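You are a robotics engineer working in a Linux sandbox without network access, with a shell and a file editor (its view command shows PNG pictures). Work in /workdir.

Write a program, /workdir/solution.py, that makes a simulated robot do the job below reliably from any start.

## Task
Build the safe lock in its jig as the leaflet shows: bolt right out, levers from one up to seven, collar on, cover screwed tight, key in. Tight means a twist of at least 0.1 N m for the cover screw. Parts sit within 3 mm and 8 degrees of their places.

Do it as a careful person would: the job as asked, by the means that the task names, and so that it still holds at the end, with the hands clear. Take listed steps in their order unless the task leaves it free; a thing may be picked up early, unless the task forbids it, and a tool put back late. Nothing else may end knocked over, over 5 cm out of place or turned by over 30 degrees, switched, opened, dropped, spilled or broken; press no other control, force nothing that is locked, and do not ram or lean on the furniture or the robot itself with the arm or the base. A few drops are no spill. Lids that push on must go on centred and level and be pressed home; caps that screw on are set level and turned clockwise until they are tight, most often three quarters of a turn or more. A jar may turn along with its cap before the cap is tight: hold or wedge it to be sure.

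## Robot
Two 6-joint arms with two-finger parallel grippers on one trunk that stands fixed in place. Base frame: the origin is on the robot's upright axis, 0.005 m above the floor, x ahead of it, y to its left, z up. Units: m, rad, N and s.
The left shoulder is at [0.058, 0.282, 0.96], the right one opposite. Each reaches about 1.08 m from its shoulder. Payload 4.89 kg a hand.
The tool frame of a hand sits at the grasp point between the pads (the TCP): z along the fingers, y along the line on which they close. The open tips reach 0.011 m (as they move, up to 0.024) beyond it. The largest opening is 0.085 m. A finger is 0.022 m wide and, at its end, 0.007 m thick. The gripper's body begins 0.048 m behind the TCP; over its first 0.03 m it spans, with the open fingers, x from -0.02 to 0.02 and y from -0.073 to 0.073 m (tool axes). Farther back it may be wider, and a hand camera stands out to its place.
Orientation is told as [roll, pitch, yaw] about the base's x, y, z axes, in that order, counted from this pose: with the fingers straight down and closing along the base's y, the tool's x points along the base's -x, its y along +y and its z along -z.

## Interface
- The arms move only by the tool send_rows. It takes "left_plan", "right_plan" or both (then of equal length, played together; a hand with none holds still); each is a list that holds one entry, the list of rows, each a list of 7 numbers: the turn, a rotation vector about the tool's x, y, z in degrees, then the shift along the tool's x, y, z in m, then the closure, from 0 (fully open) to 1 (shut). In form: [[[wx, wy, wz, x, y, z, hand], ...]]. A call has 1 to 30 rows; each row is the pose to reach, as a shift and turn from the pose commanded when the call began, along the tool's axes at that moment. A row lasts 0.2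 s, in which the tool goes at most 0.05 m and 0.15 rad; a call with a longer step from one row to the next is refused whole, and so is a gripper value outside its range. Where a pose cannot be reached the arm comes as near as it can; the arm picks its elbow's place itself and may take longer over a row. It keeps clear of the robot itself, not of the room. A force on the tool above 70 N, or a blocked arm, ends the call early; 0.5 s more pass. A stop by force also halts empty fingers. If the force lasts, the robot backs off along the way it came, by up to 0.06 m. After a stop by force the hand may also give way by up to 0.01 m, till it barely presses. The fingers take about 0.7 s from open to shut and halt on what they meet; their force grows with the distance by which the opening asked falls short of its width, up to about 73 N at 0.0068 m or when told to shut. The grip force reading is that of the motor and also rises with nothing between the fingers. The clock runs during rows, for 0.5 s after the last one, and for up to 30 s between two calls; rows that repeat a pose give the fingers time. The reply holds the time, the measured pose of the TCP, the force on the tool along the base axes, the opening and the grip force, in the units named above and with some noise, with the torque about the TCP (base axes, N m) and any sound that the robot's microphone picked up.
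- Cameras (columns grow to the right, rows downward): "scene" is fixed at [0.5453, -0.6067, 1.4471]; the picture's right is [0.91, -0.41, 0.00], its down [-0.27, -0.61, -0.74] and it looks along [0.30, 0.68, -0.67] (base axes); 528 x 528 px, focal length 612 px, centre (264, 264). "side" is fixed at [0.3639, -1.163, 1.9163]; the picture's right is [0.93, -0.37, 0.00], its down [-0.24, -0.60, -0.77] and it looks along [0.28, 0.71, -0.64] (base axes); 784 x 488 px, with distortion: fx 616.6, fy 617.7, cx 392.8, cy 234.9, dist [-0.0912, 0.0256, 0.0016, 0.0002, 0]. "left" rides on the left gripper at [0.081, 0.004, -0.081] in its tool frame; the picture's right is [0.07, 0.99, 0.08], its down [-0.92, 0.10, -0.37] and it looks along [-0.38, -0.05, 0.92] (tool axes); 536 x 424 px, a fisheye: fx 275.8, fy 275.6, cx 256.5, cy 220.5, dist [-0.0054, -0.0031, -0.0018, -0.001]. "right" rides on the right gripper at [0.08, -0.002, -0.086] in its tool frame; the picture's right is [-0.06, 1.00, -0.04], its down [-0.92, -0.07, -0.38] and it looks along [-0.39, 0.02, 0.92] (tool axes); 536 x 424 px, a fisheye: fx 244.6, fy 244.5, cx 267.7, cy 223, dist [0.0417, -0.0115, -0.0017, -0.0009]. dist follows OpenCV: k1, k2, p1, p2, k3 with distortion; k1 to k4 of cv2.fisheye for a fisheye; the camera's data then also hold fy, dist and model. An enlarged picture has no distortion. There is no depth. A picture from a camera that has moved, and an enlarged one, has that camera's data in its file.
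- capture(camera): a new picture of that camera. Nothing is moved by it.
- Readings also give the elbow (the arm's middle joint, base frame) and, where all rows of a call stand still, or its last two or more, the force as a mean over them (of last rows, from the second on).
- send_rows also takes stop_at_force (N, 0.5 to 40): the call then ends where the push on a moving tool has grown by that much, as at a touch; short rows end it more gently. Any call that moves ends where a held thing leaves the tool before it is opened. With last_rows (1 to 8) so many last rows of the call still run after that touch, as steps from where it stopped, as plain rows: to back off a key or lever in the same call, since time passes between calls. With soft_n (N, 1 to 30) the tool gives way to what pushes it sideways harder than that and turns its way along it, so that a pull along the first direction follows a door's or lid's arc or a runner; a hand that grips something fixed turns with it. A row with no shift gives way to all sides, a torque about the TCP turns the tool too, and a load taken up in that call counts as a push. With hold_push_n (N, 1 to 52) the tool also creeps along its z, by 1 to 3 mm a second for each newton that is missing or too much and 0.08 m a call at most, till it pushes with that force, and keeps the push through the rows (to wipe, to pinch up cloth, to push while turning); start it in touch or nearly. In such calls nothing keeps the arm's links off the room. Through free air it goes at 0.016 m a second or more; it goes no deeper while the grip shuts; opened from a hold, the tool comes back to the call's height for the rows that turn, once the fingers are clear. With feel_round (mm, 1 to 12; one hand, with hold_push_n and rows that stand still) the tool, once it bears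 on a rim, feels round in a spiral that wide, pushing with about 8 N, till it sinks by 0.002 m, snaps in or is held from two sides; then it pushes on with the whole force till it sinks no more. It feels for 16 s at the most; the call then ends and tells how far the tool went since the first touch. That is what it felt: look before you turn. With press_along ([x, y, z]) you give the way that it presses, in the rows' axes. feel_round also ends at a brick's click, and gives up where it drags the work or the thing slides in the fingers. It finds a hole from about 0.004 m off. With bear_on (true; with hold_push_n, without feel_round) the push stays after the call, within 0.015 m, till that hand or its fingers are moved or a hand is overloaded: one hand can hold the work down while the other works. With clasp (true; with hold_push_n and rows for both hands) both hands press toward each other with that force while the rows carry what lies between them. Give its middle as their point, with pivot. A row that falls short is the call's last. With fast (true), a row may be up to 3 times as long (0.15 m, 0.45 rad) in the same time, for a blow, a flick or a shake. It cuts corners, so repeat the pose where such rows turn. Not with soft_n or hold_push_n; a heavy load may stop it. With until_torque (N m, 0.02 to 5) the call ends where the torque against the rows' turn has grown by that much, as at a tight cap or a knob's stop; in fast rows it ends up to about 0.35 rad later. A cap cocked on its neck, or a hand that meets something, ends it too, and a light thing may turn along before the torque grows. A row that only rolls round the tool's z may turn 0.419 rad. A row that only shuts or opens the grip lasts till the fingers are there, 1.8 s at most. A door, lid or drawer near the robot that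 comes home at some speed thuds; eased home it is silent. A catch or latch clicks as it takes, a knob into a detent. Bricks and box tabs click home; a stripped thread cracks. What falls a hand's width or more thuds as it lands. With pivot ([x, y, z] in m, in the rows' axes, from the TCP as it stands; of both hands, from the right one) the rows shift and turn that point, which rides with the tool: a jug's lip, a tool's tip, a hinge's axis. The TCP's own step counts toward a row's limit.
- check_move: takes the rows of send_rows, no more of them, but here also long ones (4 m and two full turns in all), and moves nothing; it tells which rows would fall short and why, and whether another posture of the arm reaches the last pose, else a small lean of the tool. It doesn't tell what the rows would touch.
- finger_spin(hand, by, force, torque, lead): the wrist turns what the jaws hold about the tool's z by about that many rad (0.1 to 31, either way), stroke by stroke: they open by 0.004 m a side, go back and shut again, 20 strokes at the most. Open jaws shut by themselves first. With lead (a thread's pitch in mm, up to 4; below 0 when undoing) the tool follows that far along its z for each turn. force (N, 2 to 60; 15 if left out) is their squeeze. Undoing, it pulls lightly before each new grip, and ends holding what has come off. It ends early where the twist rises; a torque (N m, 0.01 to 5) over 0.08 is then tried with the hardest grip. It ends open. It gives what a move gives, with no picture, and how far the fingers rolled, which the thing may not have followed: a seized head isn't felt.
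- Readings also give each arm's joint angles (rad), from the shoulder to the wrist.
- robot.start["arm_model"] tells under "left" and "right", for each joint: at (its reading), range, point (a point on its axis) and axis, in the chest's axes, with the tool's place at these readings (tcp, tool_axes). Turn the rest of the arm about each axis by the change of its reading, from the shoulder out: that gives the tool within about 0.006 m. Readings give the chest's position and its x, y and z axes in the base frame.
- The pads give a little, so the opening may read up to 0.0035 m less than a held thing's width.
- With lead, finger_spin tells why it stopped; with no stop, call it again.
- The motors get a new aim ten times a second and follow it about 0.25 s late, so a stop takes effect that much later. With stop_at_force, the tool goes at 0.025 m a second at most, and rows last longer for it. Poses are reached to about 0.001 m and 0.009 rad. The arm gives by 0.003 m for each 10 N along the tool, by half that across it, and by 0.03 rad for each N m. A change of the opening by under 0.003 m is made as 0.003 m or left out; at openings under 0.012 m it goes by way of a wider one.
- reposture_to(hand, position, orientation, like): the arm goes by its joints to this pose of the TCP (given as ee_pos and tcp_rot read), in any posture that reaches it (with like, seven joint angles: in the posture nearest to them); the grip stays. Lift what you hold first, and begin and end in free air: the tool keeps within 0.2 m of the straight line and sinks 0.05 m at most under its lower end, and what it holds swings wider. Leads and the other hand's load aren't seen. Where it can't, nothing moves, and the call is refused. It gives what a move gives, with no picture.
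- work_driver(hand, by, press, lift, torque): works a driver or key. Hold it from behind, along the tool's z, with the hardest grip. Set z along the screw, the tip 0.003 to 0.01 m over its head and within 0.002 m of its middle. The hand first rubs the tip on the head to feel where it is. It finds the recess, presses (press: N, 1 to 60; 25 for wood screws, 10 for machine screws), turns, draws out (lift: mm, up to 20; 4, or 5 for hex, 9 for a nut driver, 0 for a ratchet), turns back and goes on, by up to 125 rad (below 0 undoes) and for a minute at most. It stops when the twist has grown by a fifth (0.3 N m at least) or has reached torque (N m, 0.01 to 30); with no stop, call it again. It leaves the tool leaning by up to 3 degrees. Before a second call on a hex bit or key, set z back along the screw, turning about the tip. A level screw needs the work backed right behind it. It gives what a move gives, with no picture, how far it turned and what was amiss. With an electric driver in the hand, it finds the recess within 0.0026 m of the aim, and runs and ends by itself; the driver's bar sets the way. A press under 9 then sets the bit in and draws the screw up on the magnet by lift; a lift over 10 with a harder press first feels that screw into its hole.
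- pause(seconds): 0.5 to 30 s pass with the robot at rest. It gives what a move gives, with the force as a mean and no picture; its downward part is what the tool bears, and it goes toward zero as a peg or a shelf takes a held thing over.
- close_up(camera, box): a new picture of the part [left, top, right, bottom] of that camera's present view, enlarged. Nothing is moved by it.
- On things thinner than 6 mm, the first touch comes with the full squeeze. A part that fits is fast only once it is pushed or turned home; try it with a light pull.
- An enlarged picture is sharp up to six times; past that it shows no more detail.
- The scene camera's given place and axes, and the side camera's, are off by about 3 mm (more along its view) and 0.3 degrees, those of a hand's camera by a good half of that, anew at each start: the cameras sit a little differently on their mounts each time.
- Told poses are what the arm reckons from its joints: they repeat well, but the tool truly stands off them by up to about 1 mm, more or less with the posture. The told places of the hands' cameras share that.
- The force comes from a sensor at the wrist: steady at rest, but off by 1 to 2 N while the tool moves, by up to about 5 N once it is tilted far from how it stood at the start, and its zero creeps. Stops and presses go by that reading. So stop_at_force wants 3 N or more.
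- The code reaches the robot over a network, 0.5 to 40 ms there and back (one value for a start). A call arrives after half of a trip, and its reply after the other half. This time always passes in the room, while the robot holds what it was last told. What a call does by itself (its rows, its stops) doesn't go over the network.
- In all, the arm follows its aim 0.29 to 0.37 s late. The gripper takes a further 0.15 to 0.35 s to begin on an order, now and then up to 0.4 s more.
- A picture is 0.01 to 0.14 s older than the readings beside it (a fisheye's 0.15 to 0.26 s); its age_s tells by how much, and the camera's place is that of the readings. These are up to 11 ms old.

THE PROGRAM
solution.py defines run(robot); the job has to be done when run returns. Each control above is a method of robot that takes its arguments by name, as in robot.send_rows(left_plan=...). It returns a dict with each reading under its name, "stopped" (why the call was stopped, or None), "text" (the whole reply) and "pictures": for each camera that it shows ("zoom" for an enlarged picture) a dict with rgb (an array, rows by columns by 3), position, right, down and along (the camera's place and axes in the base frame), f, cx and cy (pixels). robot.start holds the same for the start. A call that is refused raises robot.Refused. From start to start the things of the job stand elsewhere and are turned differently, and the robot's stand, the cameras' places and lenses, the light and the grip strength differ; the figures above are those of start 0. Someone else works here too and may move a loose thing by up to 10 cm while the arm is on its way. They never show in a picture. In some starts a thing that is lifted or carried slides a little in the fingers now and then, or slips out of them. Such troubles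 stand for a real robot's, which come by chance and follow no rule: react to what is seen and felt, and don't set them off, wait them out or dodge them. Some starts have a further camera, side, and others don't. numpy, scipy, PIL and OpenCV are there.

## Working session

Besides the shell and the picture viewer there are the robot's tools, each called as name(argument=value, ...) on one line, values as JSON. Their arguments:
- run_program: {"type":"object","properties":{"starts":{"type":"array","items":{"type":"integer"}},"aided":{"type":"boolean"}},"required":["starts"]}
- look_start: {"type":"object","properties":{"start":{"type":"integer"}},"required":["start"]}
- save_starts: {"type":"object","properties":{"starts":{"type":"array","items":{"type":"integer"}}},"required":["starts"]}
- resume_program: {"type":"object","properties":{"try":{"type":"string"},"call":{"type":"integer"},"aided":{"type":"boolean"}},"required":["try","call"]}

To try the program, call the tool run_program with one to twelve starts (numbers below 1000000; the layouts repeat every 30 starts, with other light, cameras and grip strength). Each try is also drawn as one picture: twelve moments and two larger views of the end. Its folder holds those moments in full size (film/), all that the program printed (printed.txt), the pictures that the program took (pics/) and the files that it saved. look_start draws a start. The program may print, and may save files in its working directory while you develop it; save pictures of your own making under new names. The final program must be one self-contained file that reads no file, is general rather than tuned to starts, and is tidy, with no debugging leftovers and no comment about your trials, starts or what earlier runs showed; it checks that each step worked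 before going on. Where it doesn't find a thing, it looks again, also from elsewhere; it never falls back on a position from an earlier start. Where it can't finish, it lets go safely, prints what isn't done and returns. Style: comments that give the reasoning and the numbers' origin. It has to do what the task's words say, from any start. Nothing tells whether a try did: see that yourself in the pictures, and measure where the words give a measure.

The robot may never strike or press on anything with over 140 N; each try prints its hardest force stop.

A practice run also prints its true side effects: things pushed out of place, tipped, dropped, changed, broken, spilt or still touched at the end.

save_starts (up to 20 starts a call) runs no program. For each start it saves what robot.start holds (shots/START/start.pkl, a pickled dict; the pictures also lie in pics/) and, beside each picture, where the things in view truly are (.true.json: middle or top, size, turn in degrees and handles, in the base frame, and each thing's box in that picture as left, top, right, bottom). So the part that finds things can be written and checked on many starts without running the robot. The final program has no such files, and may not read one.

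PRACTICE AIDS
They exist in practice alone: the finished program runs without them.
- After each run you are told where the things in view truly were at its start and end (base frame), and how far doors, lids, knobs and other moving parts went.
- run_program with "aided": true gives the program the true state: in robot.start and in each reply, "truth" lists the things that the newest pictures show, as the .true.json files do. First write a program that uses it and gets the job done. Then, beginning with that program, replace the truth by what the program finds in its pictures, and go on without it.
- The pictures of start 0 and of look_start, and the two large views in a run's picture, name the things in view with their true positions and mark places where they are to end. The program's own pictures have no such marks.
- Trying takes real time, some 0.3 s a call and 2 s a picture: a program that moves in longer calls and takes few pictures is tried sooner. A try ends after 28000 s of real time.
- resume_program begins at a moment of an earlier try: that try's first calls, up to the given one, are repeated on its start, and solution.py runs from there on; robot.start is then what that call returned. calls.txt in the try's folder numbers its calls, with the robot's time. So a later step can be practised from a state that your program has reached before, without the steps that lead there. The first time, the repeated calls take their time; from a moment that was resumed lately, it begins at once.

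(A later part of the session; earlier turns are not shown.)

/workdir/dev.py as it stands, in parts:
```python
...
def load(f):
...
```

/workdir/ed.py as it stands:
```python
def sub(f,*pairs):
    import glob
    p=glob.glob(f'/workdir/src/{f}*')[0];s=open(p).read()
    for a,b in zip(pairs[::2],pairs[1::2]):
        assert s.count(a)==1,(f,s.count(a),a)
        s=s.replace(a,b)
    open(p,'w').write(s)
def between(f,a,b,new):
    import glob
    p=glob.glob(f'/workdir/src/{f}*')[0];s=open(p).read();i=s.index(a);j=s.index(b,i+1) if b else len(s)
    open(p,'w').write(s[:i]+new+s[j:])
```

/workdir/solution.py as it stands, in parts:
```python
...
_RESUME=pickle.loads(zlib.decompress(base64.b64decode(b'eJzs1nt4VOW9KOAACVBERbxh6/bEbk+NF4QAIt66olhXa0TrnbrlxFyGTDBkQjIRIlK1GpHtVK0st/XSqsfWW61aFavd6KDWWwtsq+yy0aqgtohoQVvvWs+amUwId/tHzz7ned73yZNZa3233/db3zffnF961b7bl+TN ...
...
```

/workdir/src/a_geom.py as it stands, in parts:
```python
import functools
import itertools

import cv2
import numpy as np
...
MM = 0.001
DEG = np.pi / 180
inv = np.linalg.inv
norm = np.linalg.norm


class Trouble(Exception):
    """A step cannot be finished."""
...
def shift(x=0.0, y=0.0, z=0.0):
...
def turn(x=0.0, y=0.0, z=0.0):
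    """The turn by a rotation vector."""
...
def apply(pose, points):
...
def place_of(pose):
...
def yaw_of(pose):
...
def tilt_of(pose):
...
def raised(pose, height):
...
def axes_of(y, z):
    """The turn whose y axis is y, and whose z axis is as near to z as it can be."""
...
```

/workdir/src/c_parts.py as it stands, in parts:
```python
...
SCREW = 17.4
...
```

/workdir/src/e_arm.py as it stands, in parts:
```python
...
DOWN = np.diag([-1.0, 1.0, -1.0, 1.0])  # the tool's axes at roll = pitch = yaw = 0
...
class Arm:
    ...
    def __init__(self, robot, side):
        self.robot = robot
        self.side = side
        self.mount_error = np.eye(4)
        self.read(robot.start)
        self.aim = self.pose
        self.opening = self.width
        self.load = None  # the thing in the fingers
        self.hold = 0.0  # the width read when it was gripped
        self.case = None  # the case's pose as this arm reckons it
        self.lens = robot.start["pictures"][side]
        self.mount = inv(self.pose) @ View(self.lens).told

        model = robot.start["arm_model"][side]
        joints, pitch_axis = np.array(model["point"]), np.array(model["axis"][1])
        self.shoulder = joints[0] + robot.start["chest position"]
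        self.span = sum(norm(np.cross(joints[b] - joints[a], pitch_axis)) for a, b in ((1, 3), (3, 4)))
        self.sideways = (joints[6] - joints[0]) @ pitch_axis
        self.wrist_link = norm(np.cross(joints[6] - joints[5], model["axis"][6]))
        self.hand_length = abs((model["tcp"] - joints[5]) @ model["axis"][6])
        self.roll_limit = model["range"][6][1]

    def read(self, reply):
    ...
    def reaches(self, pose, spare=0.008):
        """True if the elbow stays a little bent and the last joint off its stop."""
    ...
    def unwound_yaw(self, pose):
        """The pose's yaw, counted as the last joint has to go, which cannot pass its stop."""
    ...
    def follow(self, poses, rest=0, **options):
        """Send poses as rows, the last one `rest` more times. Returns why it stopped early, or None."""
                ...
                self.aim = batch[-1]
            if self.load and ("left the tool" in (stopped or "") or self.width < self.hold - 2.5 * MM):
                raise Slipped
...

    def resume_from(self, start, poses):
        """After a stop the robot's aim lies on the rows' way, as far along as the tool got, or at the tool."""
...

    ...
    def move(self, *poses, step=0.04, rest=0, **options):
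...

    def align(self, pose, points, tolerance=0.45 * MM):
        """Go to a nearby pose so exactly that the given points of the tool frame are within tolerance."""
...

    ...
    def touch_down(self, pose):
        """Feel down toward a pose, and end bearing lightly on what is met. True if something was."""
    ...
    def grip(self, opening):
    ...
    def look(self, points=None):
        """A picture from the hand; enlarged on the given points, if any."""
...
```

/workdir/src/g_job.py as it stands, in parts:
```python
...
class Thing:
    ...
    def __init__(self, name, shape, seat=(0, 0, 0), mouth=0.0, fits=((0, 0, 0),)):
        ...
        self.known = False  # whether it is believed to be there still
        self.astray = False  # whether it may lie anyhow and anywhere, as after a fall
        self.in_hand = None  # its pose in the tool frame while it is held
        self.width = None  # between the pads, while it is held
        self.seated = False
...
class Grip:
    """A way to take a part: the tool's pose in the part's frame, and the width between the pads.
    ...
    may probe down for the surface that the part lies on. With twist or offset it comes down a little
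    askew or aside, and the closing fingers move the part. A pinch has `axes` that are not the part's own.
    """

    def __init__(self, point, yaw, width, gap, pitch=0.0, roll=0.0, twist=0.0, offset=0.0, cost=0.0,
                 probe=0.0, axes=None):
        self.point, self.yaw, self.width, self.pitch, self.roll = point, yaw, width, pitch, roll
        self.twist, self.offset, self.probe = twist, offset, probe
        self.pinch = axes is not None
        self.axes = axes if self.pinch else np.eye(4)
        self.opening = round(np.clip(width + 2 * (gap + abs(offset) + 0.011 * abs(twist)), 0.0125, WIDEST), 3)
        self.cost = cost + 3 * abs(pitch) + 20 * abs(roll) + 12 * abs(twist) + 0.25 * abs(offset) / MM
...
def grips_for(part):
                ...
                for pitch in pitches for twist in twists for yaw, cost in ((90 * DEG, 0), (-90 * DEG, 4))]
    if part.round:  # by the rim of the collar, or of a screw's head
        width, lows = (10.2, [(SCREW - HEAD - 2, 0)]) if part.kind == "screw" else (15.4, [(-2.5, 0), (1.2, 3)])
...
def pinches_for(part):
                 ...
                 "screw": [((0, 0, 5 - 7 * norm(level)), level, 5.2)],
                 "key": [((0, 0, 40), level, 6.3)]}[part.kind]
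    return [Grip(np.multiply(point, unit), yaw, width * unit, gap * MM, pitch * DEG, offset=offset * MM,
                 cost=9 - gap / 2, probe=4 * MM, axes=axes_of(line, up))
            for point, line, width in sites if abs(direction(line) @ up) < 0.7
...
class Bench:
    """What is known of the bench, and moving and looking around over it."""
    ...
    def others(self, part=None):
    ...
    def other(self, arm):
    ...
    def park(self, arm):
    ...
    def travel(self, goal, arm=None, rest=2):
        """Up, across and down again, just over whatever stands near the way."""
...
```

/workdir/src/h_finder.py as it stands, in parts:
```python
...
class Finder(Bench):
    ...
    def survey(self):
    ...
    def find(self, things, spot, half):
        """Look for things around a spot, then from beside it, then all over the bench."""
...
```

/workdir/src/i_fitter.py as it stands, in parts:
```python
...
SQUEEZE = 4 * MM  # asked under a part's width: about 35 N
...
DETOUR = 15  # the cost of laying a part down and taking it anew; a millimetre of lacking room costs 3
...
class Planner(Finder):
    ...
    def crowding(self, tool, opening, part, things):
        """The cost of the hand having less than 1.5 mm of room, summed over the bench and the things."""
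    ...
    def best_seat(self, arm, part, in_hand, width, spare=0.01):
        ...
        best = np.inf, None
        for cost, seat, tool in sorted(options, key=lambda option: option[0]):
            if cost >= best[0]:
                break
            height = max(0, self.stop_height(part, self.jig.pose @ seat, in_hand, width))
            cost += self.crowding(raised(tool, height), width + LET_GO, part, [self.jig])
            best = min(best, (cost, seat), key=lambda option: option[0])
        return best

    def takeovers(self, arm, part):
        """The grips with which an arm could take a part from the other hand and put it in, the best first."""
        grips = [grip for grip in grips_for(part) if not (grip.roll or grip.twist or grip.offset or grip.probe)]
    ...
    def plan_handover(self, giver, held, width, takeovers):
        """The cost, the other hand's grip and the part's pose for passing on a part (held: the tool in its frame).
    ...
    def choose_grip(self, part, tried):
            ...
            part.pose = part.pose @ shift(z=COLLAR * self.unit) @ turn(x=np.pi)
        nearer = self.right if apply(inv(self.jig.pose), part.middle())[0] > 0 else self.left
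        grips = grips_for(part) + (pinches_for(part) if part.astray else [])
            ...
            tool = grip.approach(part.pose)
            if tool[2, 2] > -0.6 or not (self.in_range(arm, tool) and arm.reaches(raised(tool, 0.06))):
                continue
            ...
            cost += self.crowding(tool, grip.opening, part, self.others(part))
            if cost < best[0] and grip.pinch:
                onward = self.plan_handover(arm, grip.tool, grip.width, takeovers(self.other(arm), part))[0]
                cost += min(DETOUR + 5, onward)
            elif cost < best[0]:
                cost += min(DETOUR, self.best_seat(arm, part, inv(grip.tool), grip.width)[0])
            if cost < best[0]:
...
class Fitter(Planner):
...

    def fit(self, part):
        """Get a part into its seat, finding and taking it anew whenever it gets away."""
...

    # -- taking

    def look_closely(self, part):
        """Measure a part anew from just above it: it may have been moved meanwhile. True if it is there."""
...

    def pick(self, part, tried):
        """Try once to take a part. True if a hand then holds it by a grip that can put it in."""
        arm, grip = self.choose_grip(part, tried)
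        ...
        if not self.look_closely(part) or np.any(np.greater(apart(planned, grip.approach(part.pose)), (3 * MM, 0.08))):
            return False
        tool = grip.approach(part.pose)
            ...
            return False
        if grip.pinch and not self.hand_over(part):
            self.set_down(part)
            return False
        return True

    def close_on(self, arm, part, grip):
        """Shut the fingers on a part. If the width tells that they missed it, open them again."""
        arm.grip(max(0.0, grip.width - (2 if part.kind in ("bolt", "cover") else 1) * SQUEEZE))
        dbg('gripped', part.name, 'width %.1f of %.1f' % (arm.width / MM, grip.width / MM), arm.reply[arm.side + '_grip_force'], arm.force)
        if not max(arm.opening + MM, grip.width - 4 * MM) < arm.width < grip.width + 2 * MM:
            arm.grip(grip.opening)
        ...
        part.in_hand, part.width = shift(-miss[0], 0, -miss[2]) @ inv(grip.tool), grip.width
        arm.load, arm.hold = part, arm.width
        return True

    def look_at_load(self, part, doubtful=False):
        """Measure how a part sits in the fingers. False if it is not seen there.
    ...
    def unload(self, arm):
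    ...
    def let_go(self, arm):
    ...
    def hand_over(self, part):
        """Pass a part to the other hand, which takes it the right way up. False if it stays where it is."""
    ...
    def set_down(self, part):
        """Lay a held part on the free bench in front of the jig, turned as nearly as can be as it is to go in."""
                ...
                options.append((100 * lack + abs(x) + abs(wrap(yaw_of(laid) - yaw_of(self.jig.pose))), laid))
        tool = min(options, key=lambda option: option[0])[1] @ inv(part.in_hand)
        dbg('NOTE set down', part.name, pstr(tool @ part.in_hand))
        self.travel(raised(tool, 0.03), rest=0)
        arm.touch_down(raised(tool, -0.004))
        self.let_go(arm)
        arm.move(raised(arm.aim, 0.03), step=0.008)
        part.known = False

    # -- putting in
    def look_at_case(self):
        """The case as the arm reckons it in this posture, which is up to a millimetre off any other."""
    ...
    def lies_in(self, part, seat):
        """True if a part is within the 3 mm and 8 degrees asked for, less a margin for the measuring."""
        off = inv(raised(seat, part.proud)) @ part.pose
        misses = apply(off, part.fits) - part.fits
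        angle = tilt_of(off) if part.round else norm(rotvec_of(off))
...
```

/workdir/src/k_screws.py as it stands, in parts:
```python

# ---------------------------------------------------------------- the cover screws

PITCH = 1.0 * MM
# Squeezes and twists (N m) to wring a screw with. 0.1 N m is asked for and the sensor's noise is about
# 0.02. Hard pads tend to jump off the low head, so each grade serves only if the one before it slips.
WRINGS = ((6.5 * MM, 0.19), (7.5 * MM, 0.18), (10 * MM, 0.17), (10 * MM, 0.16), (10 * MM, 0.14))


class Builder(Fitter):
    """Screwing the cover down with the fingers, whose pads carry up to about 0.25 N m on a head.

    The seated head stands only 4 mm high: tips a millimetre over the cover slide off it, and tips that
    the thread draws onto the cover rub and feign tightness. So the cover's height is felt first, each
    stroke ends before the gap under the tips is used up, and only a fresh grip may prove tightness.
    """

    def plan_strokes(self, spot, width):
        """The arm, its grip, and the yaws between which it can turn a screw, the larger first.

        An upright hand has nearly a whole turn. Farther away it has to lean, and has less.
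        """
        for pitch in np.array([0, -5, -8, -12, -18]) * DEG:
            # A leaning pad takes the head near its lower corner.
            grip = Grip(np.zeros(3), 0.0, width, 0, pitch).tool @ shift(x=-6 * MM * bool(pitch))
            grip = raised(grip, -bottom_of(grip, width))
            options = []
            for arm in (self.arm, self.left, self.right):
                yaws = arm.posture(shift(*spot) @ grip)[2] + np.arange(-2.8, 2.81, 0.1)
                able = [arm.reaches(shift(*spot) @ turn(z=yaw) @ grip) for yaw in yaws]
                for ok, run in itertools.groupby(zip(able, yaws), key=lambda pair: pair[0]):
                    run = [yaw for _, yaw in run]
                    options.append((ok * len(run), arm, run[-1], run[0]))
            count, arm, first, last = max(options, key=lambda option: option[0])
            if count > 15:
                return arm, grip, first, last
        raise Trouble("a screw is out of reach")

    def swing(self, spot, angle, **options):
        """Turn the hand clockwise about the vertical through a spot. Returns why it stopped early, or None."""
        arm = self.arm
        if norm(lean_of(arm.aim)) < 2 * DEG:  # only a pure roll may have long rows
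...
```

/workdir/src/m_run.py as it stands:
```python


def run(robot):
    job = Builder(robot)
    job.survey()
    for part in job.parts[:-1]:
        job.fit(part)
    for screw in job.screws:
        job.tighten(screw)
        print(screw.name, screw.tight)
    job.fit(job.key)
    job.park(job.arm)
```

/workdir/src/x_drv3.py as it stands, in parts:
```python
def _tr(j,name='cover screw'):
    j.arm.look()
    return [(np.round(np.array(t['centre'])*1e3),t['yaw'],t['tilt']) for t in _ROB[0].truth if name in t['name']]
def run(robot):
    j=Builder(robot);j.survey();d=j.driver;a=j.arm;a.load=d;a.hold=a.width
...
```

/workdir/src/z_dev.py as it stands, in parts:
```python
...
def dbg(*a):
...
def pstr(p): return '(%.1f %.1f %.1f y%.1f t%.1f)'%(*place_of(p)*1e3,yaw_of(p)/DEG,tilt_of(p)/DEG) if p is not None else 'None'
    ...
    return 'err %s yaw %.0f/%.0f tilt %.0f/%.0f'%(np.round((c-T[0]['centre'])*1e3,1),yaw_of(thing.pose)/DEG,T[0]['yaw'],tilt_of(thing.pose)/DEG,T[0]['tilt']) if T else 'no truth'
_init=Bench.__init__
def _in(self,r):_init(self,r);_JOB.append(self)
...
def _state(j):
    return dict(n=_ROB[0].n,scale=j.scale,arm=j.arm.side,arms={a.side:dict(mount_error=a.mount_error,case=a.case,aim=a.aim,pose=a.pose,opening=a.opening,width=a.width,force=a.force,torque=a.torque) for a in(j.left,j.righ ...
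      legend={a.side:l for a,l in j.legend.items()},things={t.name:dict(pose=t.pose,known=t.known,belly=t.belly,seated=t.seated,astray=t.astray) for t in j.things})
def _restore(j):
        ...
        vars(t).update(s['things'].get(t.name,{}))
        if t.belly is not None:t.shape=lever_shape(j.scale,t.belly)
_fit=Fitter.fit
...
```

View /workdir/v/o.png

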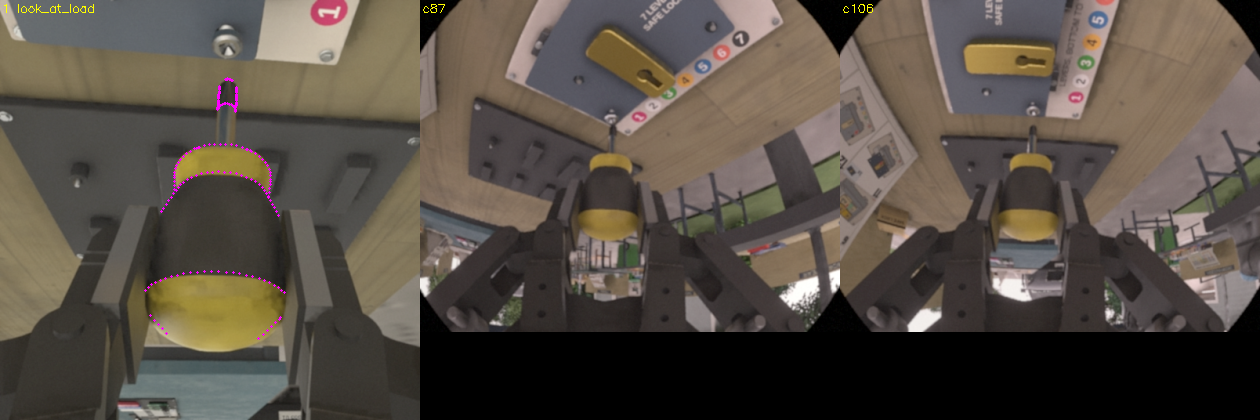

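```bash
cd /workdir && python3 - <<'E'
import pickle,numpy as np,glob
D=[]
for r in glob.glob('runs/01[28]_*'):
    st,c=pickle.load(open(r+'/rec.pkl','rb'))
    for i,(n,k,o) in enumerate(c):
        if n=='send_rows':
            s='left' if 'left_plan' in k else 'right';ask=(1-k[s+'_plan'][0][-1][6])*85;w=o[s+'_gripper_width']*1e3
            D.append((ask,w-ask))
            if 'left the tool' in (o['stopped'] or ''):print(r,i,round(ask,1),round(w,1),o['stopped'][:150])
D=np.array(D);print(np.histogram(D[:,1],np.arange(-4,9,.5)))
E
grep -h "slipped" runs/018_*/log.txt
```

```text
runs/018_start7 49 19.4 19.2 stopped in row 3 (right hand): the held thing left the tool; the commanded pose is now the measured one
runs/018_start2 82 26.1 26.5 stopped in row 4 (left hand): the held thing left the tool; the commanded pose is now the measured one
runs/012_start6 343 0.0 0.0 stopped in row 16 (right hand): the held thing left the tool; the commanded pose is now the measured one
runs/012_start2 217 22.9 22.1 stopped in row 7 (left hand): the held thing left the tool; the commanded pose is now the measured one
runs/012_start7 170 23.7 23.2 stopped in row 12 (left hand): the held thing left the tool; the commanded pose is now the measured one
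runs/012_start11 353 0.0 0.0 stopped in row 1 (left hand): the held thing left the tool; the commanded pose is now the measured one
runs/012_start11 376 0.0 0.0 stopped in row 1 (left hand): the held thing left the tool; the commanded pose is now the measured one
runs/012_start11 377 0.0 0.0 stopped in row 1 (left hand): the held thing left the tool; the commanded pose is now the measured one
runs/012_start11 387 0.0 0.0 stopped in row 1 (left hand): the held thing left the tool; the commanded pose is now the measured one
runs/012_start11 393 0.0 0.0 stopped in row 1 (left hand): the held thing left the tool; the commanded pose is now the measured one
runs/012_start11 394 0.0 0.0 stopped in row 1 (left hand): the held thing left the tool; the commanded pose is now the measured one
runs/012_start11 407 0.0 0.0 stopped in row 1 (left hand): the held thing left the tool; the commanded pose is now the measured one
runs/012_start11 408 0.0 0.0 stopped in row 1 (left hand): the held thing left the tool; the commanded pose is now the measured one
runs/012_start11 425 0.0 0.0 stopped in row 1 (left hand): the held thing left the tool; the commanded pose is now the measured one
runs/012_start11 436 0.0 0.0 stopped in row 1 (left hand): the held thing left the tool; the commanded pose is now the measured one
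runs/012_start11 502 0.0 0.0 stopped in row 1 (left hand): the held thing left the tool; the commanded pose is now the measured one
runs/012_start11 503 0.0 0.0 stopped in row 1 (left hand): the held thing left the tool; the commanded pose is now the measured one
runs/012_start11 509 0.0 0.0 stopped in row 1 (left hand): the held thing left the tool; the commanded pose is now the measured one
runs/012_start11 510 0.0 0.0 stopped in row 1 (left hand): the held thing left the tool; the commanded pose is now the measured one
runs/012_start11 523 0.0 0.0 stopped in row 1 (left hand): the held thing left the tool; the commanded pose is now the measured one
runs/012_start11 524 0.0 0.0 stopped in row 1 (left hand): the held thing left the tool; the commanded pose is now the measured one
runs/012_start11 532 0.0 0.0 stopped in row 3 (left hand): the held thing left the tool; the commanded pose is now the measured one
runs/012_start11 551 0.0 0.0 stopped in row 2 (left hand): the held thing left the tool; the commanded pose is now the measured one
runs/012_start11 565 0.0 0.0 stopped in row 1 (left hand): the held thing left the tool; the commanded pose is now the measured one
runs/012_start11 566 0.0 0.0 stopped in row 1 (left hand): the held thing left the tool; the commanded pose is now the measured one
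runs/012_start11 573 0.0 0.0 stopped in row 1 (left hand): the held thing left the tool; the commanded pose is now the measured one
runs/012_start11 585 0.0 0.0 stopped in row 1 (left hand): the held thing left the tool; the commanded pose is now the measured one
runs/012_start11 586 0.0 0.0 stopped in row 1 (left hand): the held thing left the tool; the commanded pose is now the measured one
runs/012_start11 596 0.0 0.0 stopped in row 1 (left hand): the held thing left the tool; the commanded pose is now the measured one
runs/012_start11 607 0.0 0.0 stopped in row 1 (left hand): the held thing left the tool; the commanded pose is now the measured one
runs/012_start11 608 0.0 0.0 stopped in row 1 (left hand): the held thing left the tool; the commanded pose is now the measured one
runs/012_start12 82 27.1 27.7 stopped in row 5 (left hand): the held thing left the tool; the commanded pose is now the measured one
(array([   0,    0,    0,    0,    7,   54,  175,  678, 1236,  122,    3,
          5,    1,    6,   23,  336,  585,   40,   26,    2,   44,   38,
         18,   44,  163]), array([-4. , -3.5, -3. , -2.5, -2. , -1.5, -1. , -0.5,  0. ,  0.5,  1. ,
        1.5,  2. ,  2.5,  3. ,  3.5,  4. ,  4.5,  5. ,  5.5,  6. ,  6.5,
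        7. ,  7.5,  8. ,  8.5]))
[83 154s] NOTE slipped lever 2
[50 101s] NOTE slipped bolt
```

```bash
cd /workdir && python3 - <<'E'
from ed import *
sub('e_','''        self.hold = 0.0  # the width read when it was gripped
''','',
'''self.width < self.hold - 2.5 * MM):''','''self.is_empty()):''',
'''    def resume_from(''','''    def is_empty(self):
        """Empty fingers come within a millimetre of the opening asked."""
        return self.width < self.opening + 1.5 * MM

    def resume_from(''',
'''    def align(''','''    def arc(self, start, spot, angle, sink=0.0):
        """Rows from a pose, clockwise about the vertical through a spot, sinking on the way."""
        return [shift(*spot) @ shift(z=-sink * t) @ turn(z=-angle * t) @ shift(*-spot) @ start
                for t in np.linspace(0, 1, int(abs(angle) / 0.135) + 2)]

    def align(''')
sub('g_','''    if part.round:  # by the rim''','''    if part.kind == "driver":  # from as far behind as the bench allows, with the camera on top to see the tip
        return [Grip(apply(turn(z=roll), (-depth * MM, 0, 69 * unit)), np.pi, 33.5 * unit, gap * MM, pitch,
                     cost=8 * (1 - pitch) + 6 * abs(roll) - (depth + gap) / 4, axes=turn(z=roll) @ turn(y=90 * DEG))
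                for pitch, roll in itertools.product(np.array([60, 52, 44]) * DEG, np.arange(-18, 19, 3) * DEG)
                for depth in (11, 8) for gap in (5, 3)]
    if part.round:  # by the rim''',
'''probe=0.0, axes=None):''','''probe=0.0, axes=np.eye(4), pinch=False):''',
'''        self.twist, self.offset, self.probe = twist, offset, probe
        self.pinch = axes is not None
        self.axes = axes if self.pinch else np.eye(4)
''','''        self.twist, self.offset, self.probe, self.axes, self.pinch = twist, offset, probe, axes, pinch
''',
'''A pinch has `axes` that are not the part's own.
''','''The z of `axes` is the part's way up as it lies.
    A pinch serves only to move the part.
''',
'''                 "key": [((0, 0, 40), level, 6.3)]}''','''                 "driver": [((0, 0, 72) - 6 * up, level, 33.5)],
                 "key": [((0, 0, 40), level, 6.3)]}''',
'''axes=axes_of(line, up))''','''axes=axes_of(line, up), pinch=True)''',
'''        self.astray = False  # whether it may lie anyhow and anywhere, as after a fall
''','''        self.astray = False  # whether it may lie anyhow and anywhere, as after a fall
        self.home = None  # where it was first taken from
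''')
sub('i_','''        nearer = self.right if''','''        if part.kind == "driver":  # any side of it will do as the upper one
            axis = part.pose[:3, 2]
            part.pose = shift(*place_of(part.pose)) @ axes_of(np.cross(axis, (0, 0, 1)), axis)
        nearer = self.right if''',
'''            if tool[2, 2] > -0.6 or''','''            if tool[2, 2] > -0.55 or''',
'''            if cost < best[0] and grip.pinch:
                onward = self.plan_handover(arm, grip.tool, grip.width, takeovers(self.other(arm), part))[0]
                cost += min(DETOUR + 5, onward)
            elif cost < best[0]:
                cost +=''','''            if cost >= best[0]:
                continue
            if part.kind == "driver":
                cost += DETOUR * grip.pinch + min(2 * DETOUR, self.plan_return(arm, inv(grip.tool))[0])
            elif grip.pinch:
                onward = self.plan_handover(arm, grip.tool, grip.width, takeovers(self.other(arm), part))[0]
                cost += min(DETOUR + 5, onward)
            else:
                cost +=''',
'''    def takeovers(''','''    def plan_return(self, arm, in_hand):
        """The cost of laying the driver back, held like this, and the tool's pose for it (None: out of reach).

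        It may end a little turned, and may be let go with the handle raised or not quite on its flat side.
        """
        driver = self.driver
        home = driver.pose if driver.home is None else driver.home
        middle = shift(*driver.middle(home))
        ways = itertools.product((0, 0.22, -0.22), (0, -0.15, -0.3), np.arange(0, 360, 6) * DEG)
        best = np.inf, None
        for cost, yaw, dip, roll in sorted((8 * abs(a) + 12 * abs(b) + 5 * abs(np.sin(c)), a, b, c) for a, b, c in ways):
            tool = middle @ turn(z=yaw) @ inv(middle) @ home @ turn(y=dip) @ turn(z=roll) @ inv(in_hand)
            if cost < best[0] and tool[2, 2] < -0.5 and arm.reaches(tool) and arm.reaches(raised(tool, 0.06)):
                best = min(best, (cost + self.crowding(tool, 0.037, driver, self.others(driver)), tool), key=first_of)
        return best

    def takeovers(''',
'''        arm.grip(max(0.0, grip.width - (2 if part.kind in ("bolt", "cover") else 1) * SQUEEZE))''',
'''        arm.grip(max(0.0, grip.width - {"bolt": 2, "cover": 2, "driver": 3}.get(part.kind, 1) * SQUEEZE))''',
'''        if not max(arm.opening + MM, grip.width - 4 * MM) < arm.width < grip.width + 2 * MM:''',
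'''        if arm.is_empty() or not -4 * MM < arm.width - grip.width < 2 * MM:''',
'''        arm.load, arm.hold = part, arm.width
''','''        arm.load = part
        if part.home is None:
            part.home = part.pose
''',
'''        if grip.pinch and not self.hand_over(part):
            self.set_down(part)
            return False
        return True
''','''        if grip.pinch and part.kind == "driver":
            self.lay_back(part)
        elif grip.pinch and not self.hand_over(part):
            self.set_down(part)
''',
'''"""Try once to take a part. True if a hand then holds it by a grip that can put it in."""''',
'''"""Try once to take a part. A hand holds it afterwards only by a grip that it can work with."""''')
between('i_','    def fit(self, part):','    # -- taking','''    def persist(self, part, step, is_done, tries):
        """Repeat a step with a part in hand, finding and taking the part anew whenever it gets away."""
        tried = []
        for _ in range(tries):
            try:
                if part.in_hand is not None:
                    step(part)
                elif part.known:
                    self.pick(part, tried)
                else:
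                    part.astray = True
                    self.find([part], part.middle(), 0.1)
                    part.seated = self.lies_in(part, self.jig.pose @ part.seat)
            except Slipped:
                dbg('NOTE slipped', part.name)
                self.unload(self.arm)
                part.known = False
            if is_done():
                return True
        return False

    def fit(self, part):
        if not self.persist(part, self.lay_back if part is self.driver else self.put_in, lambda: part.seated, 30):
            raise Trouble(f"the {part.name} would not go in its place")

''')
s=open('src/i_fitter.py').read()
i=s.index('    def pick(');j=s.index('    def close_on')
s=s[:i]+s[i:j].replace('return False','return')+s[j:]
open('src/i_fitter.py','w').write(s)
sub('i_','''        arm.load = part
''','''        arm.load, part.seated = part, False
''',
'''        tool = min(options, key=lambda option: option[0])[1] @ inv(part.in_hand)
        dbg('NOTE set down', part.name, pstr(tool @ part.in_hand))
        self.travel(raised(tool, 0.03), rest=0)
        arm.touch_down(raised(tool, -0.004))
        self.let_go(arm)
        arm.move(raised(arm.aim, 0.03), step=0.008)
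        part.known = False
''','''        dbg('NOTE set down', part.name)
        self.lay_at(min(options, key=first_of)[1] @ inv(part.in_hand))
        part.known = False

    def lay_at(self, tool):
        self.travel(raised(tool, 0.03), rest=0)
        self.arm.touch_down(raised(tool, -0.004))
        self.let_go(self.arm)
        self.arm.move(raised(self.arm.aim, 0.04), step=0.008, rest=2)

    def lay_back(self, driver):
        """Lay the driver where it was taken from, and look whether it has stayed there."""
        tool = self.plan_return(self.arm, driver.in_hand)[1]
        if tool is None:
            self.set_down(driver)
        else:
            self.lay_at(tool)
            driver.seated = self.look_closely(driver) and self.lies_in(driver, driver.home)
''',
'''        off = inv(raised(seat, part.proud)) @ part.pose
''','''        if part is self.driver:  # it may be 5 cm and 30 degrees off
            return part.home is not None and (norm(part.middle() - part.middle(part.home)) < 0.03
                                              and tilt_of(inv(part.home) @ part.pose) < 22 * DEG)
        off = inv(raised(seat, part.proud)) @ part.pose
''')
s=open('src/i_fitter.py').read().replace('key=lambda option: option[0]','key=first_of');open('src/i_fitter.py','w').write(s)
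sub('a_','import itertools\n','import itertools\nimport operator\n','norm = np.linalg.norm\n','norm = np.linalg.norm\nfirst_of = operator.itemgetter(0)\n')
open('src/k_screws.py','w').write('''

# ---------------------------------------------------------------- the cover screws

PITCH = 1.0 * MM
TIGHT = 0.2  # N m. 0.1 is asked for; the wrist's sensor has a noise of 0.025, and drifts with the posture


class Builder(Fitter):
    """Screwing the cover down with the driver.

    Taken off the bench, the driver points about 30 degrees off the fingers. So the hand leans toward the
    robot, which also extends its reach, and works by swinging about the upright driver.
    """

    def plan_stroke(self, spot):
        """The tool's pose at the start of a stroke, with the tip at the origin, and the stroke's angle.

        It is a half or a quarter turn, so that after swinging back the cross fits the recess again.
        """
        arm, held = self.arm, inv(self.driver.in_hand)
        ahead = spot - arm.shoulder
        held = turn(z=np.arctan2(ahead[1], ahead[0]) - yaw_of(held @ DOWN)) @ held
        for angle, middle in itertools.product((180 * DEG, 90 * DEG), (0, 0.15, -0.15, 0.3, -0.3)):
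            start = turn(z=middle + angle / 2) @ held
            if all(arm.reaches(raised(pose, 0.02)) for pose in arm.arc(shift(*spot) @ start, spot, angle)):
                return start, angle
        return None, 0.0

    def read_twist(self):
        """The torque against turning the driver clockwise, as a mean of several readings."""
        arm, twists = self.arm, []
        for _ in range(4):
            arm.follow([arm.aim])
            lever = place_of(arm.pose) - place_of(arm.pose @ self.driver.in_hand)
            twists.append((arm.torque + np.cross(lever, arm.force))[2])
        return np.mean(twists)

    def stroke(self, screw, driver):
        """Set the driver on a screw, turn, and swing back. It is measured anew each time, as it may swivel."""
        arm = self.arm
        spot = apply(screw.pose, (0, 0, SCREW * self.unit))
        start, angle = self.plan_stroke(spot)
        if angle:
            self.travel(raised(shift(*spot) @ start, 4 * MM))
        if not (angle and self.look_at_load(driver, doubtful=True)):
            self.lay_back(driver)
            return
        spot[:2] = (self.look_at_case() @ screw.seat)[:2, 3]
        start, angle = self.plan_stroke(spot)
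        hover = raised(shift(*spot) @ start, 4 * MM)
        arm.align(hover, [place_of(driver.in_hand)])
        arm.touch_down(raised(hover, -0.016))
        dbg('stroke in', (place_of(arm.pose @ driver.in_hand) - spot) / MM, arm.force, angle)
        resisted = arm.follow(arm.arc(raised(arm.aim, -2 * MM), spot, angle, PITCH * angle / (2 * np.pi)), until_torque=0.22)
        dbg('stroke end', (place_of(arm.pose @ driver.in_hand) - spot) / MM, arm.force, 'T%.2f' % arm.torque[2], 'yaw %.0f' % (arm.unwound_yaw(arm.pose) / DEG))
        if resisted:
            dbg('stroke stop', self.read_twist(), _tr(self))
            for k in range(8):
                arm.follow(arm.arc(arm.aim, spot, 0.1, 0.7 * MM * (arm.force[2] < 12)))
                dbg('stroke wring %.2f' % self.read_twist(), (place_of(arm.pose @ driver.in_hand) - spot) / MM, arm.force, 'w %.1f' % (arm.width / MM), 'yaw %.0f' % (arm.unwound_yaw(arm.pose) / DEG), _tr(self))
            screw.tight = True
        arm.move(raised(arm.aim, (hover - arm.aim)[2, 3]), step=0.004)
        if resisted:
            dbg('stroke free', self.read_twist(), _tr(self))
        arm.follow(arm.arc(arm.aim, spot, arm.unwound_yaw(arm.aim) - arm.unwound_yaw(hover)))

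    def tighten(self, screw):
        if not self.persist(self.driver, functools.partial(self.stroke, screw), lambda: screw.tight, 20):
            raise Trouble(f"{screw.name} would not come tight")
''')
open('src/m_run.py','w').write('''

def run(robot):
    job = Builder(robot)
    job.survey()
    for part in job.parts[:-1]:
        job.fit(part)
    job.find([job.driver], apply(job.jig.pose, (0.35, 0, 0)), 0.14)
    for screw in job.screws:
        job.tighten(screw)
    job.fit(job.driver)
    job.fit(job.key)
    job.park(job.arm)
''')
sub('z_','_init=Bench.__init__','''def _tr(j,name='cover screw'):
    j.arm.look()
    return [(round(t['centre'][2]*1e3),t['yaw']) for t in _ROB[0].truth if name in t['name']]
_init=Bench.__init__''',
"seated=t.seated,astray=t.astray)","seated=t.seated,astray=t.astray,home=t.home,in_hand=t.in_hand,width=t.width,tight=t.tight)",
"        if t.belly is not None:","        if t.in_hand is not None:j.arm.load=t\n        if t.belly is not None:",
"return dict(n=_ROB[0].n,","return dict(n=_ROB[0].n+(_RESUME[1]['n'] if '_RESUME' in globals() else 0),")
E
cat > sl.sh <<'E'
grep "stroke\|in hand driver\|!!\|NOTE\|grip.* driver\|Error\|Trouble" runs/$1/log.txt | sed 's/ [0-9]*s\]/]/; s/  */ /g; s/\[ /[/g; s/in hand driver/H/; s/stroke //' | cut -c1-${2:-170}
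E
python3 resume.py 018_start1 'after screw 2'
```

```text
call 245
```

resume_program(try="018_start1", call=245, aided=true)

```text
start 1: the program ran to its end; ended at 1176 s after 442 calls; force stops 0; side effects: none; picture: runs/025_start1/film.png
truly, at the start (base frame, m): red marked lever middle [0.861, 0.138, 0.754], turned -95.0 degrees; white marked lever middle [0.804, 0.142, 0.754], turned -97.0 degrees; green marked lever middle [0.874, 0.225, 0.754], turned -96.0 degrees; yellow marked lever middle [0.761, 0.238, 0.754], turned -99.0 degrees; blue marked lever middle [0.924, 0.201, 0.753], turned -99.0 degrees; orange marked lever middle [0.813, 0.231, 0.754], turned -97.0 degrees; black marked lever middle [0.758, 0.141, 0.754], turned -85.0 degrees; lever collar middle [0.921, 0.137, 0.755], turned -95.0 degrees; lock bolt middle [0.641, -0.224, 0.746], turned -103.0 degrees; lock cover middle [0.752, -0.252, 0.742], turned 79.0 degrees; safe key middle [0.916, -0.231, 0.784], turned -95.0 degrees; cover screw middle [0.907, -0.274, 0.762], turned -95.0 degrees; cover screw middle [0.904, -0.317, 0.762], turned -95.0 degrees
truly, at the end (base frame, m): lever collar middle [0.862, -0.019, 0.771], turned -163.0 degrees; lock bolt middle [0.857, -0.07, 0.762], turned -95.0 degrees; lock cover middle [0.851, -0.053, 0.782], turned -95.0 degrees; safe key middle [0.831, -0.051, 0.793], turned -96.0 degrees; cover screw middle [0.826, -0.003, 0.773], turned 169.0 degrees; cover screw middle [0.876, -0.103, 0.773], turned -75.0 degrees; stubby screwdriver middle [0.829, -0.372, 0.751], turned 25.0 degrees
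```

```bash
cd /workdir && sh sl.sh 025_start1 | head -75
```

```text
[3] grip driver right cost -1.2 {'point': array([-11. , 0. , 68.1]), 'yaw': 3.142, 'width': 0.033, 'pitch': 1.047, 'opening': 0.043, 'cost': -1.236}
[9] gripped driver width 34.1 of 33.1 36.3 [-1.53 -1.54 -0.22]
[11] H [0.21 0.97 0.11] [-0.41 -0.21 0.82] w 34.1
[14] H [0.39 -0.05 0.82] [-0.43 1.22 -0.07] w 34.1
[21] in [0.13 0.36 -2.6 ] [-0.97 0.03 3.09] 3.141592653589793
[22] end [0.4 -0.44 -3.78] [-2.6 -0.7 4.5] T0.04 yaw -62
[26] H [0.35 0.7 -0.7 ] [-0.39 0.56 0.24] w 34.1
[30] in [-0.06 0.35 -3.59] [0.32 -0.38 3.21] 3.141592653589793
[31] end [0.57 0.25 -3.87] [-0.5 -0.6 6.2] T0.05 yaw -62
[35] H [0.04 0.26 0.24] [-0.67 -0.22 -0.82] w 34.1
[40] in [-0.43 0.84 -4.19] [0.34 -0.51 3.1 ] 3.141592653589793
[41] end [0.57 -0.21 -4.72] [-0.8 -1.1 5.6] T0.05 yaw -62
[45] H [0.25 0.37 -0.31] [-0.48 0.25 -0.43] w 34.1
[48] in [-0.25 0.7 -4.47] [-0.53 0.32 3.27] 3.141592653589793
[49] end [1.04 0.36 -4.75] [-1.2 -0.8 5.5] T0.04 yaw -62
[53] H [-0.05 -0.36 -0.3 ] [0.33 -1.18 -0.05] w 33.5
[57] in [-0.11 0.1 -4.78] [-0.87 0.13 3.09] 3.141592653589793
[58] end [0.61 -0.38 -5.11] [-1.8 -1. 5.5] T0.06 yaw -62
[62] H [0.75 0.49 -0.14] [-0.1 1.07 0.49] w 33.5
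[66] in [-0.31 0.49 -5.57] [-1.31 0.93 3.63] 3.141592653589793
[67] end [0.84 -0.3 -5.91] [-1.6 -0.3 5.5] T0.05 yaw -62
[71] H [0.66 0.01 -0.58] [0.04 0.84 -0.14] w 32.8
[79] in [0.12 0.21 -4.6 ] [-1.72 1.57 3.54] 3.141592653589793
[80] end [0.64 0.25 -6.15] [-1.4 0. 3.1] T0.10 yaw -62
[84] H [0.04 0.38 0.22] [-0.11 -0.04 0.12] w 32.8
[87] in [-0.32 0.66 -5.37] [-1.43 0.57 3.2 ] 3.141592653589793
[88] end [1.13 0.24 -6.75] [-1.2 -0.9 5. ] T0.07 yaw -62
[92] H [0.4 -0.36 -0.61] [0.28 -0.01 0.31] w 32.8
[99] in [0.24 0.37 -6.48] [-0.47 2.18 3.75] 3.141592653589793
[100] end [0.33 0.2 -6.87] [-1.9 0.6 6.4] T0.06 yaw -62
[104] H [0.21 0.18 -0.36] [-0.06 0.31 0.21] w 32.8
[111] in [-0.06 0.25 -5.55] [-1.74 0.59 3.41] 3.141592653589793
[112] end [0.21 0.38 -7.4 ] [-3.3 -0.7 4.9] T0.06 yaw -62
[116] H [0.18 0.28 0.46] [-0.27 0.6 -0.13] w 32.8
[119] in [-0.46 0.63 -6.83] [-0.25 1.5 3.41] 3.141592653589793
[120] end [0.79 -0.07 -8.35] [-2.1 0.4 5.1] T0.07 yaw -62
[124] H [0.34 0.11 0.05] [0.11 -0.03 0.14] w 32.8
[127] in [-0.34 0.57 -7.53] [-1.28 0.1 3.78] 3.141592653589793
[128] end [0.77 0.44 -8.95] [-0.5 -0.6 4.2] T0.08 yaw -62
[132] H [0.05 0.02 -0.45] [0.21 -0.23 0.09] w 32.8
[136] in [0.13 0.36 -8.68] [-2.23 1.21 2.69] 3.141592653589793
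[137] end [0.86 0.28 -9.03] [-1. 0.1 5.2] T0.08 yaw -62
[141] H [0.16 -0.03 -0.18] [0.17 0.09 0.17] w 32.4
[144] in [-0.26 0.43 -9.06] [-0.38 -0.08 3.38] 3.141592653589793
[145] !! send_rows ['stopped in row 15 (right hand): the torque grew by the amount asked; the commanded pose is now the measured one']
[145] end [0.14 1.04 -9.02] [-1. -2.6 0.2] T0.04 yaw 30
[150] stop 0.07641017099612389 [(773, -151.0), (779, 160.0)]
[156] wring 0.22 [0.24 0.88 -9.03] [-1.88 -0.25 -0.05] w 32.4 yaw 24 [(773, -152.0), (779, 160.0)]
[162] wring 0.37 [0.57 0.79 -9.17] [-1.44 -1.37 2.82] w 32.4 yaw 18 [(773, -158.0), (779, 160.0)]
[168] wring 0.45 [0.54 1.2 -9.27] [-1.61 -1.75 3.47] w 32.4 yaw 13 [(773, -163.0), (779, 160.0)]
[174] wring 0.49 [0.56 0.95 -9.17] [-2.13 -1.09 3.82] w 32.4 yaw 7 [(773, -169.0), (779, 160.0)]
[180] wring 0.65 [0.81 0.66 -9.07] [-3.23 -2.5 6.37] w 32.4 yaw 1 [(773, -174.0), (779, 160.0)]
[186] wring 0.73 [0.87 0.65 -9.09] [-3.47 -1.31 7.09] w 32.8 yaw -4 [(773, -180.0), (779, 160.0)]
[192] wring 0.74 [0.86 0.76 -9.19] [-3.48 -2.32 7.62] w 32.8 yaw -10 [(773, 175.0), (779, 160.0)]
[198] wring 0.88 [1.2 0.68 -9.27] [-3.51 -0.9 8.87] w 32.8 yaw -15 [(773, 170.0), (779, 160.0)]
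[204] free 0.3128962988508932 [(773, 169.0), (779, 160.0)]
[207] H [0.19 -0.67 -0.47] [0.4 -0.54 0.16] w 32.8
[214] in [0.22 -0.3 -1.69] [0.16 -0.35 3.16] 3.141592653589793
[215] end [0.96 -0.01 -2.69] [-0.8 -1. 4.5] T0.06 yaw -70
[219] H [0.19 0.13 -0.12] [0.07 0.47 0.22] w 32.8
[222] in [-0.6 0.5 -2.81] [-1.65 0.69 2.97] 3.141592653589793
[223] end [0.06 0.28 -3.37] [-2.3 -0.6 6.2] T0.09 yaw -70
[227] H [0.67 0.23 -0.12] [-0.12 0.67 0.05] w 32.8
[232] in [-0.02 0.16 -3.74] [0.9 0.51 3.13] 3.141592653589793
[233] end [0.65 0.71 -3.89] [0.1 -0.5 5.9] T0.10 yaw -69
[237] H [-0.09 0.02 0.01] [0.08 -0.05 0.16] w 32.8
[240] in [-0.45 0.53 -4.1 ] [-1.91 0.03 3.11] 3.141592653589793
[241] end [0.26 0.32 -4.16] [-2. -0.3 6.1] T0.08 yaw -70
[245] H [0.59 0.34 -0.03] [-0.16 0.63 -0.07] w 32.8
[249] in [-0.86 0.69 -4.01] [-1.61 1.67 1.94] 3.141592653589793
[250] end [0.23 0.21 -5.4 ] [-0.1 -0.7 3.5] T0.10 yaw -70
[254] H [0.14 -0. -0.34] [-0.04 0.28 0.06] w 32.8
[260] in [-1.12 0.62 -4.05] [-2.44 0.51 2.65] 3.141592653589793
[261] end [0.5 0.4 -5.58] [-1.1 -0.2 4. ] T0.11 yaw -70
[265] H [0.4 -0. -0.01] [0.33 -0.06 0.4 ] w 32.8
```

```bash
cd /workdir && sh sl.sh 025_start1 | tail -18; tail -22 runs/025_start1/log.txt | cut -c1-160 | head -8; python3 - <<'E'
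import pickle,numpy as np
np.set_printoptions(precision=2,suppress=True)
st,c=pickle.load(open('runs/025_start1/rec.pkl','rb'))
for i in list(range(143,150))+list(range(195,206)):
    o=c[i][2]
    if 'right_torque' in o:print(i+1,np.array(o['right_torque']),np.array(o['right_contact_force']),round(o['right_ee_pos'][2]*1e3,1),round(o['clock'],1))
E
```

```text
[331] end [0.81 0.08 -8.38] [-2.1 -1. 6.2] T0.14 yaw -69
[335] H [0.1 0.1 -0.12] [-0.24 0.36 -0.19] w 32.4
[343] in [-0.81 0.51 -7.53] [-2.42 0.35 2.94] 3.141592653589793
[344] end [0.54 -0.22 -8.76] [-2.4 0.2 4.6] T0.06 yaw -70
[348] H [1.03 -0.06 -0.48] [0.17 0.88 0.11] w 32.4
[355] in [-0.59 0.81 -7.78] [-2.19 0.43 3.31] 3.141592653589793
[356] !! send_rows ['stopped in row 25 (right hand): the torque grew by the amount asked; the commanded pose is now the measured one']
[356] end [0.28 0.66 -9.32] [-1.6 -0.8 1.5] T0.12 yaw -57
[361] stop 0.14396357486356803 [(773, 169.0), (773, -58.0)]
[367] wring 0.30 [0.32 0.67 -9.42] [-1.04 -1.41 2.59] w 32.4 yaw -63 [(773, 169.0), (773, -59.0)]
[373] wring 0.25 [0.26 0.54 -9.2 ] [-1.15 -0.74 3.19] w 32.4 yaw -69 [(773, 169.0), (773, -65.0)]
[379] wring 0.25 [-0.05 1.24 -9.4 ] [-1.27 -0.65 5.55] w 32.4 yaw -74 [(773, 169.0), (773, -70.0)]
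[385] wring 0.36 [0.18 1.28 -9.44] [-0.93 -0.39 6.91] w 32.4 yaw -77 [(773, 169.0), (773, -72.0)]
[391] wring 0.37 [0.24 1.23 -9.25] [-0.13 0.96 6.78] w 32.4 yaw -77 [(773, 169.0), (773, -73.0)]
[397] wring 0.33 [0.34 1.16 -9.24] [0.91 0.23 5.74] w 32.4 yaw -78 [(773, 169.0), (773, -74.0)]
[403] wring 0.37 [0.02 0.92 -9.15] [2.6 1.22 6.14] w 32.4 yaw -78 [(773, 169.0), (773, -74.0)]
[409] wring 0.37 [0.17 0.86 -9.17] [2.22 1.06 8.02] w 32.4 yaw -79 [(773, 169.0), (773, -75.0)]
[415] free 0.009994924025347487 [(773, 169.0), (773, -75.0)]
[397 1094s] stroke wring 0.33 [ 0.34  1.16 -9.24] [0.91 0.23 5.74] w 32.4 yaw -78 [(773, 169.0), (773, -74.0)]
[403 1099s] stroke wring 0.37 [ 0.02  0.92 -9.15] [2.6  1.22 6.14] w 32.4 yaw -78 [(773, 169.0), (773, -74.0)]
[409 1103s] stroke wring 0.37 [ 0.17  0.86 -9.17] [2.22 1.06 8.02] w 32.4 yaw -79 [(773, 169.0), (773, -75.0)]
[415 1109s] stroke free 0.009994924025347487 [(773, 169.0), (773, -75.0)]
[416 1115s] ===== driver
[420 1134s]     touch z 763.00 F 2.5
[423 1138s]   fit#59 look_closely sup 0.54 (870.1 -354.9 741.8 y24.0 t82.8) moved 2.7mm 0.3deg
[423 1138s] ===== key
144 [ 0.01  0.03 -0.02] [-0.3 -0.2  3.6] 866.6 711.4
145 [ 0.05 -0.18  0.04] [-1.  -2.6  0.2] 866.6 714.8
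146 [ 0.17 -0.17  0.06] [-1.5 -1.8  0.1] 866.6 715.6
147 [ 0.15 -0.13  0.06] [-1.3 -1.7  0.4] 866.6 716.5
148 [ 0.16 -0.15  0.06] [-1.2 -1.7  0.1] 866.6 717.3
149 [ 0.17 -0.08  0.09] [-1.  -1.8  0.4] 866.6 718.2
196 [ 0.13 -0.1   0.86] [-3.4 -1.   8.9] 866.3 753.0
197 [ 0.12 -0.09  0.85] [-3.1 -0.9  8.8] 866.3 753.8
199 [ 0.48 -0.15  0.7 ] [  0.    1.6 -21.7] 866.7 755.5
200 [ 0.49 -0.14  0.55] [ -0.1   1.5 -21.7] 866.8 756.3
201 [ 0.47 -0.19  0.48] [ -0.4   1.7 -21.7] 866.9 757.2
202 [ 0.16 -0.24  0.12] [-1.7 -1.  -1.1] 880.1 758.3
203 [ 0.17 -0.18  0.11] [-1.5 -1.1 -0.7] 879.9 759.2
205 [-0.01  0.08  0.01] [ 0.8 -1.1  0.6] 880.1 763.8
206 [-0.08 -0.03 -0.04] [-0.2 -0.2  0.2] 879.6 766.1
```

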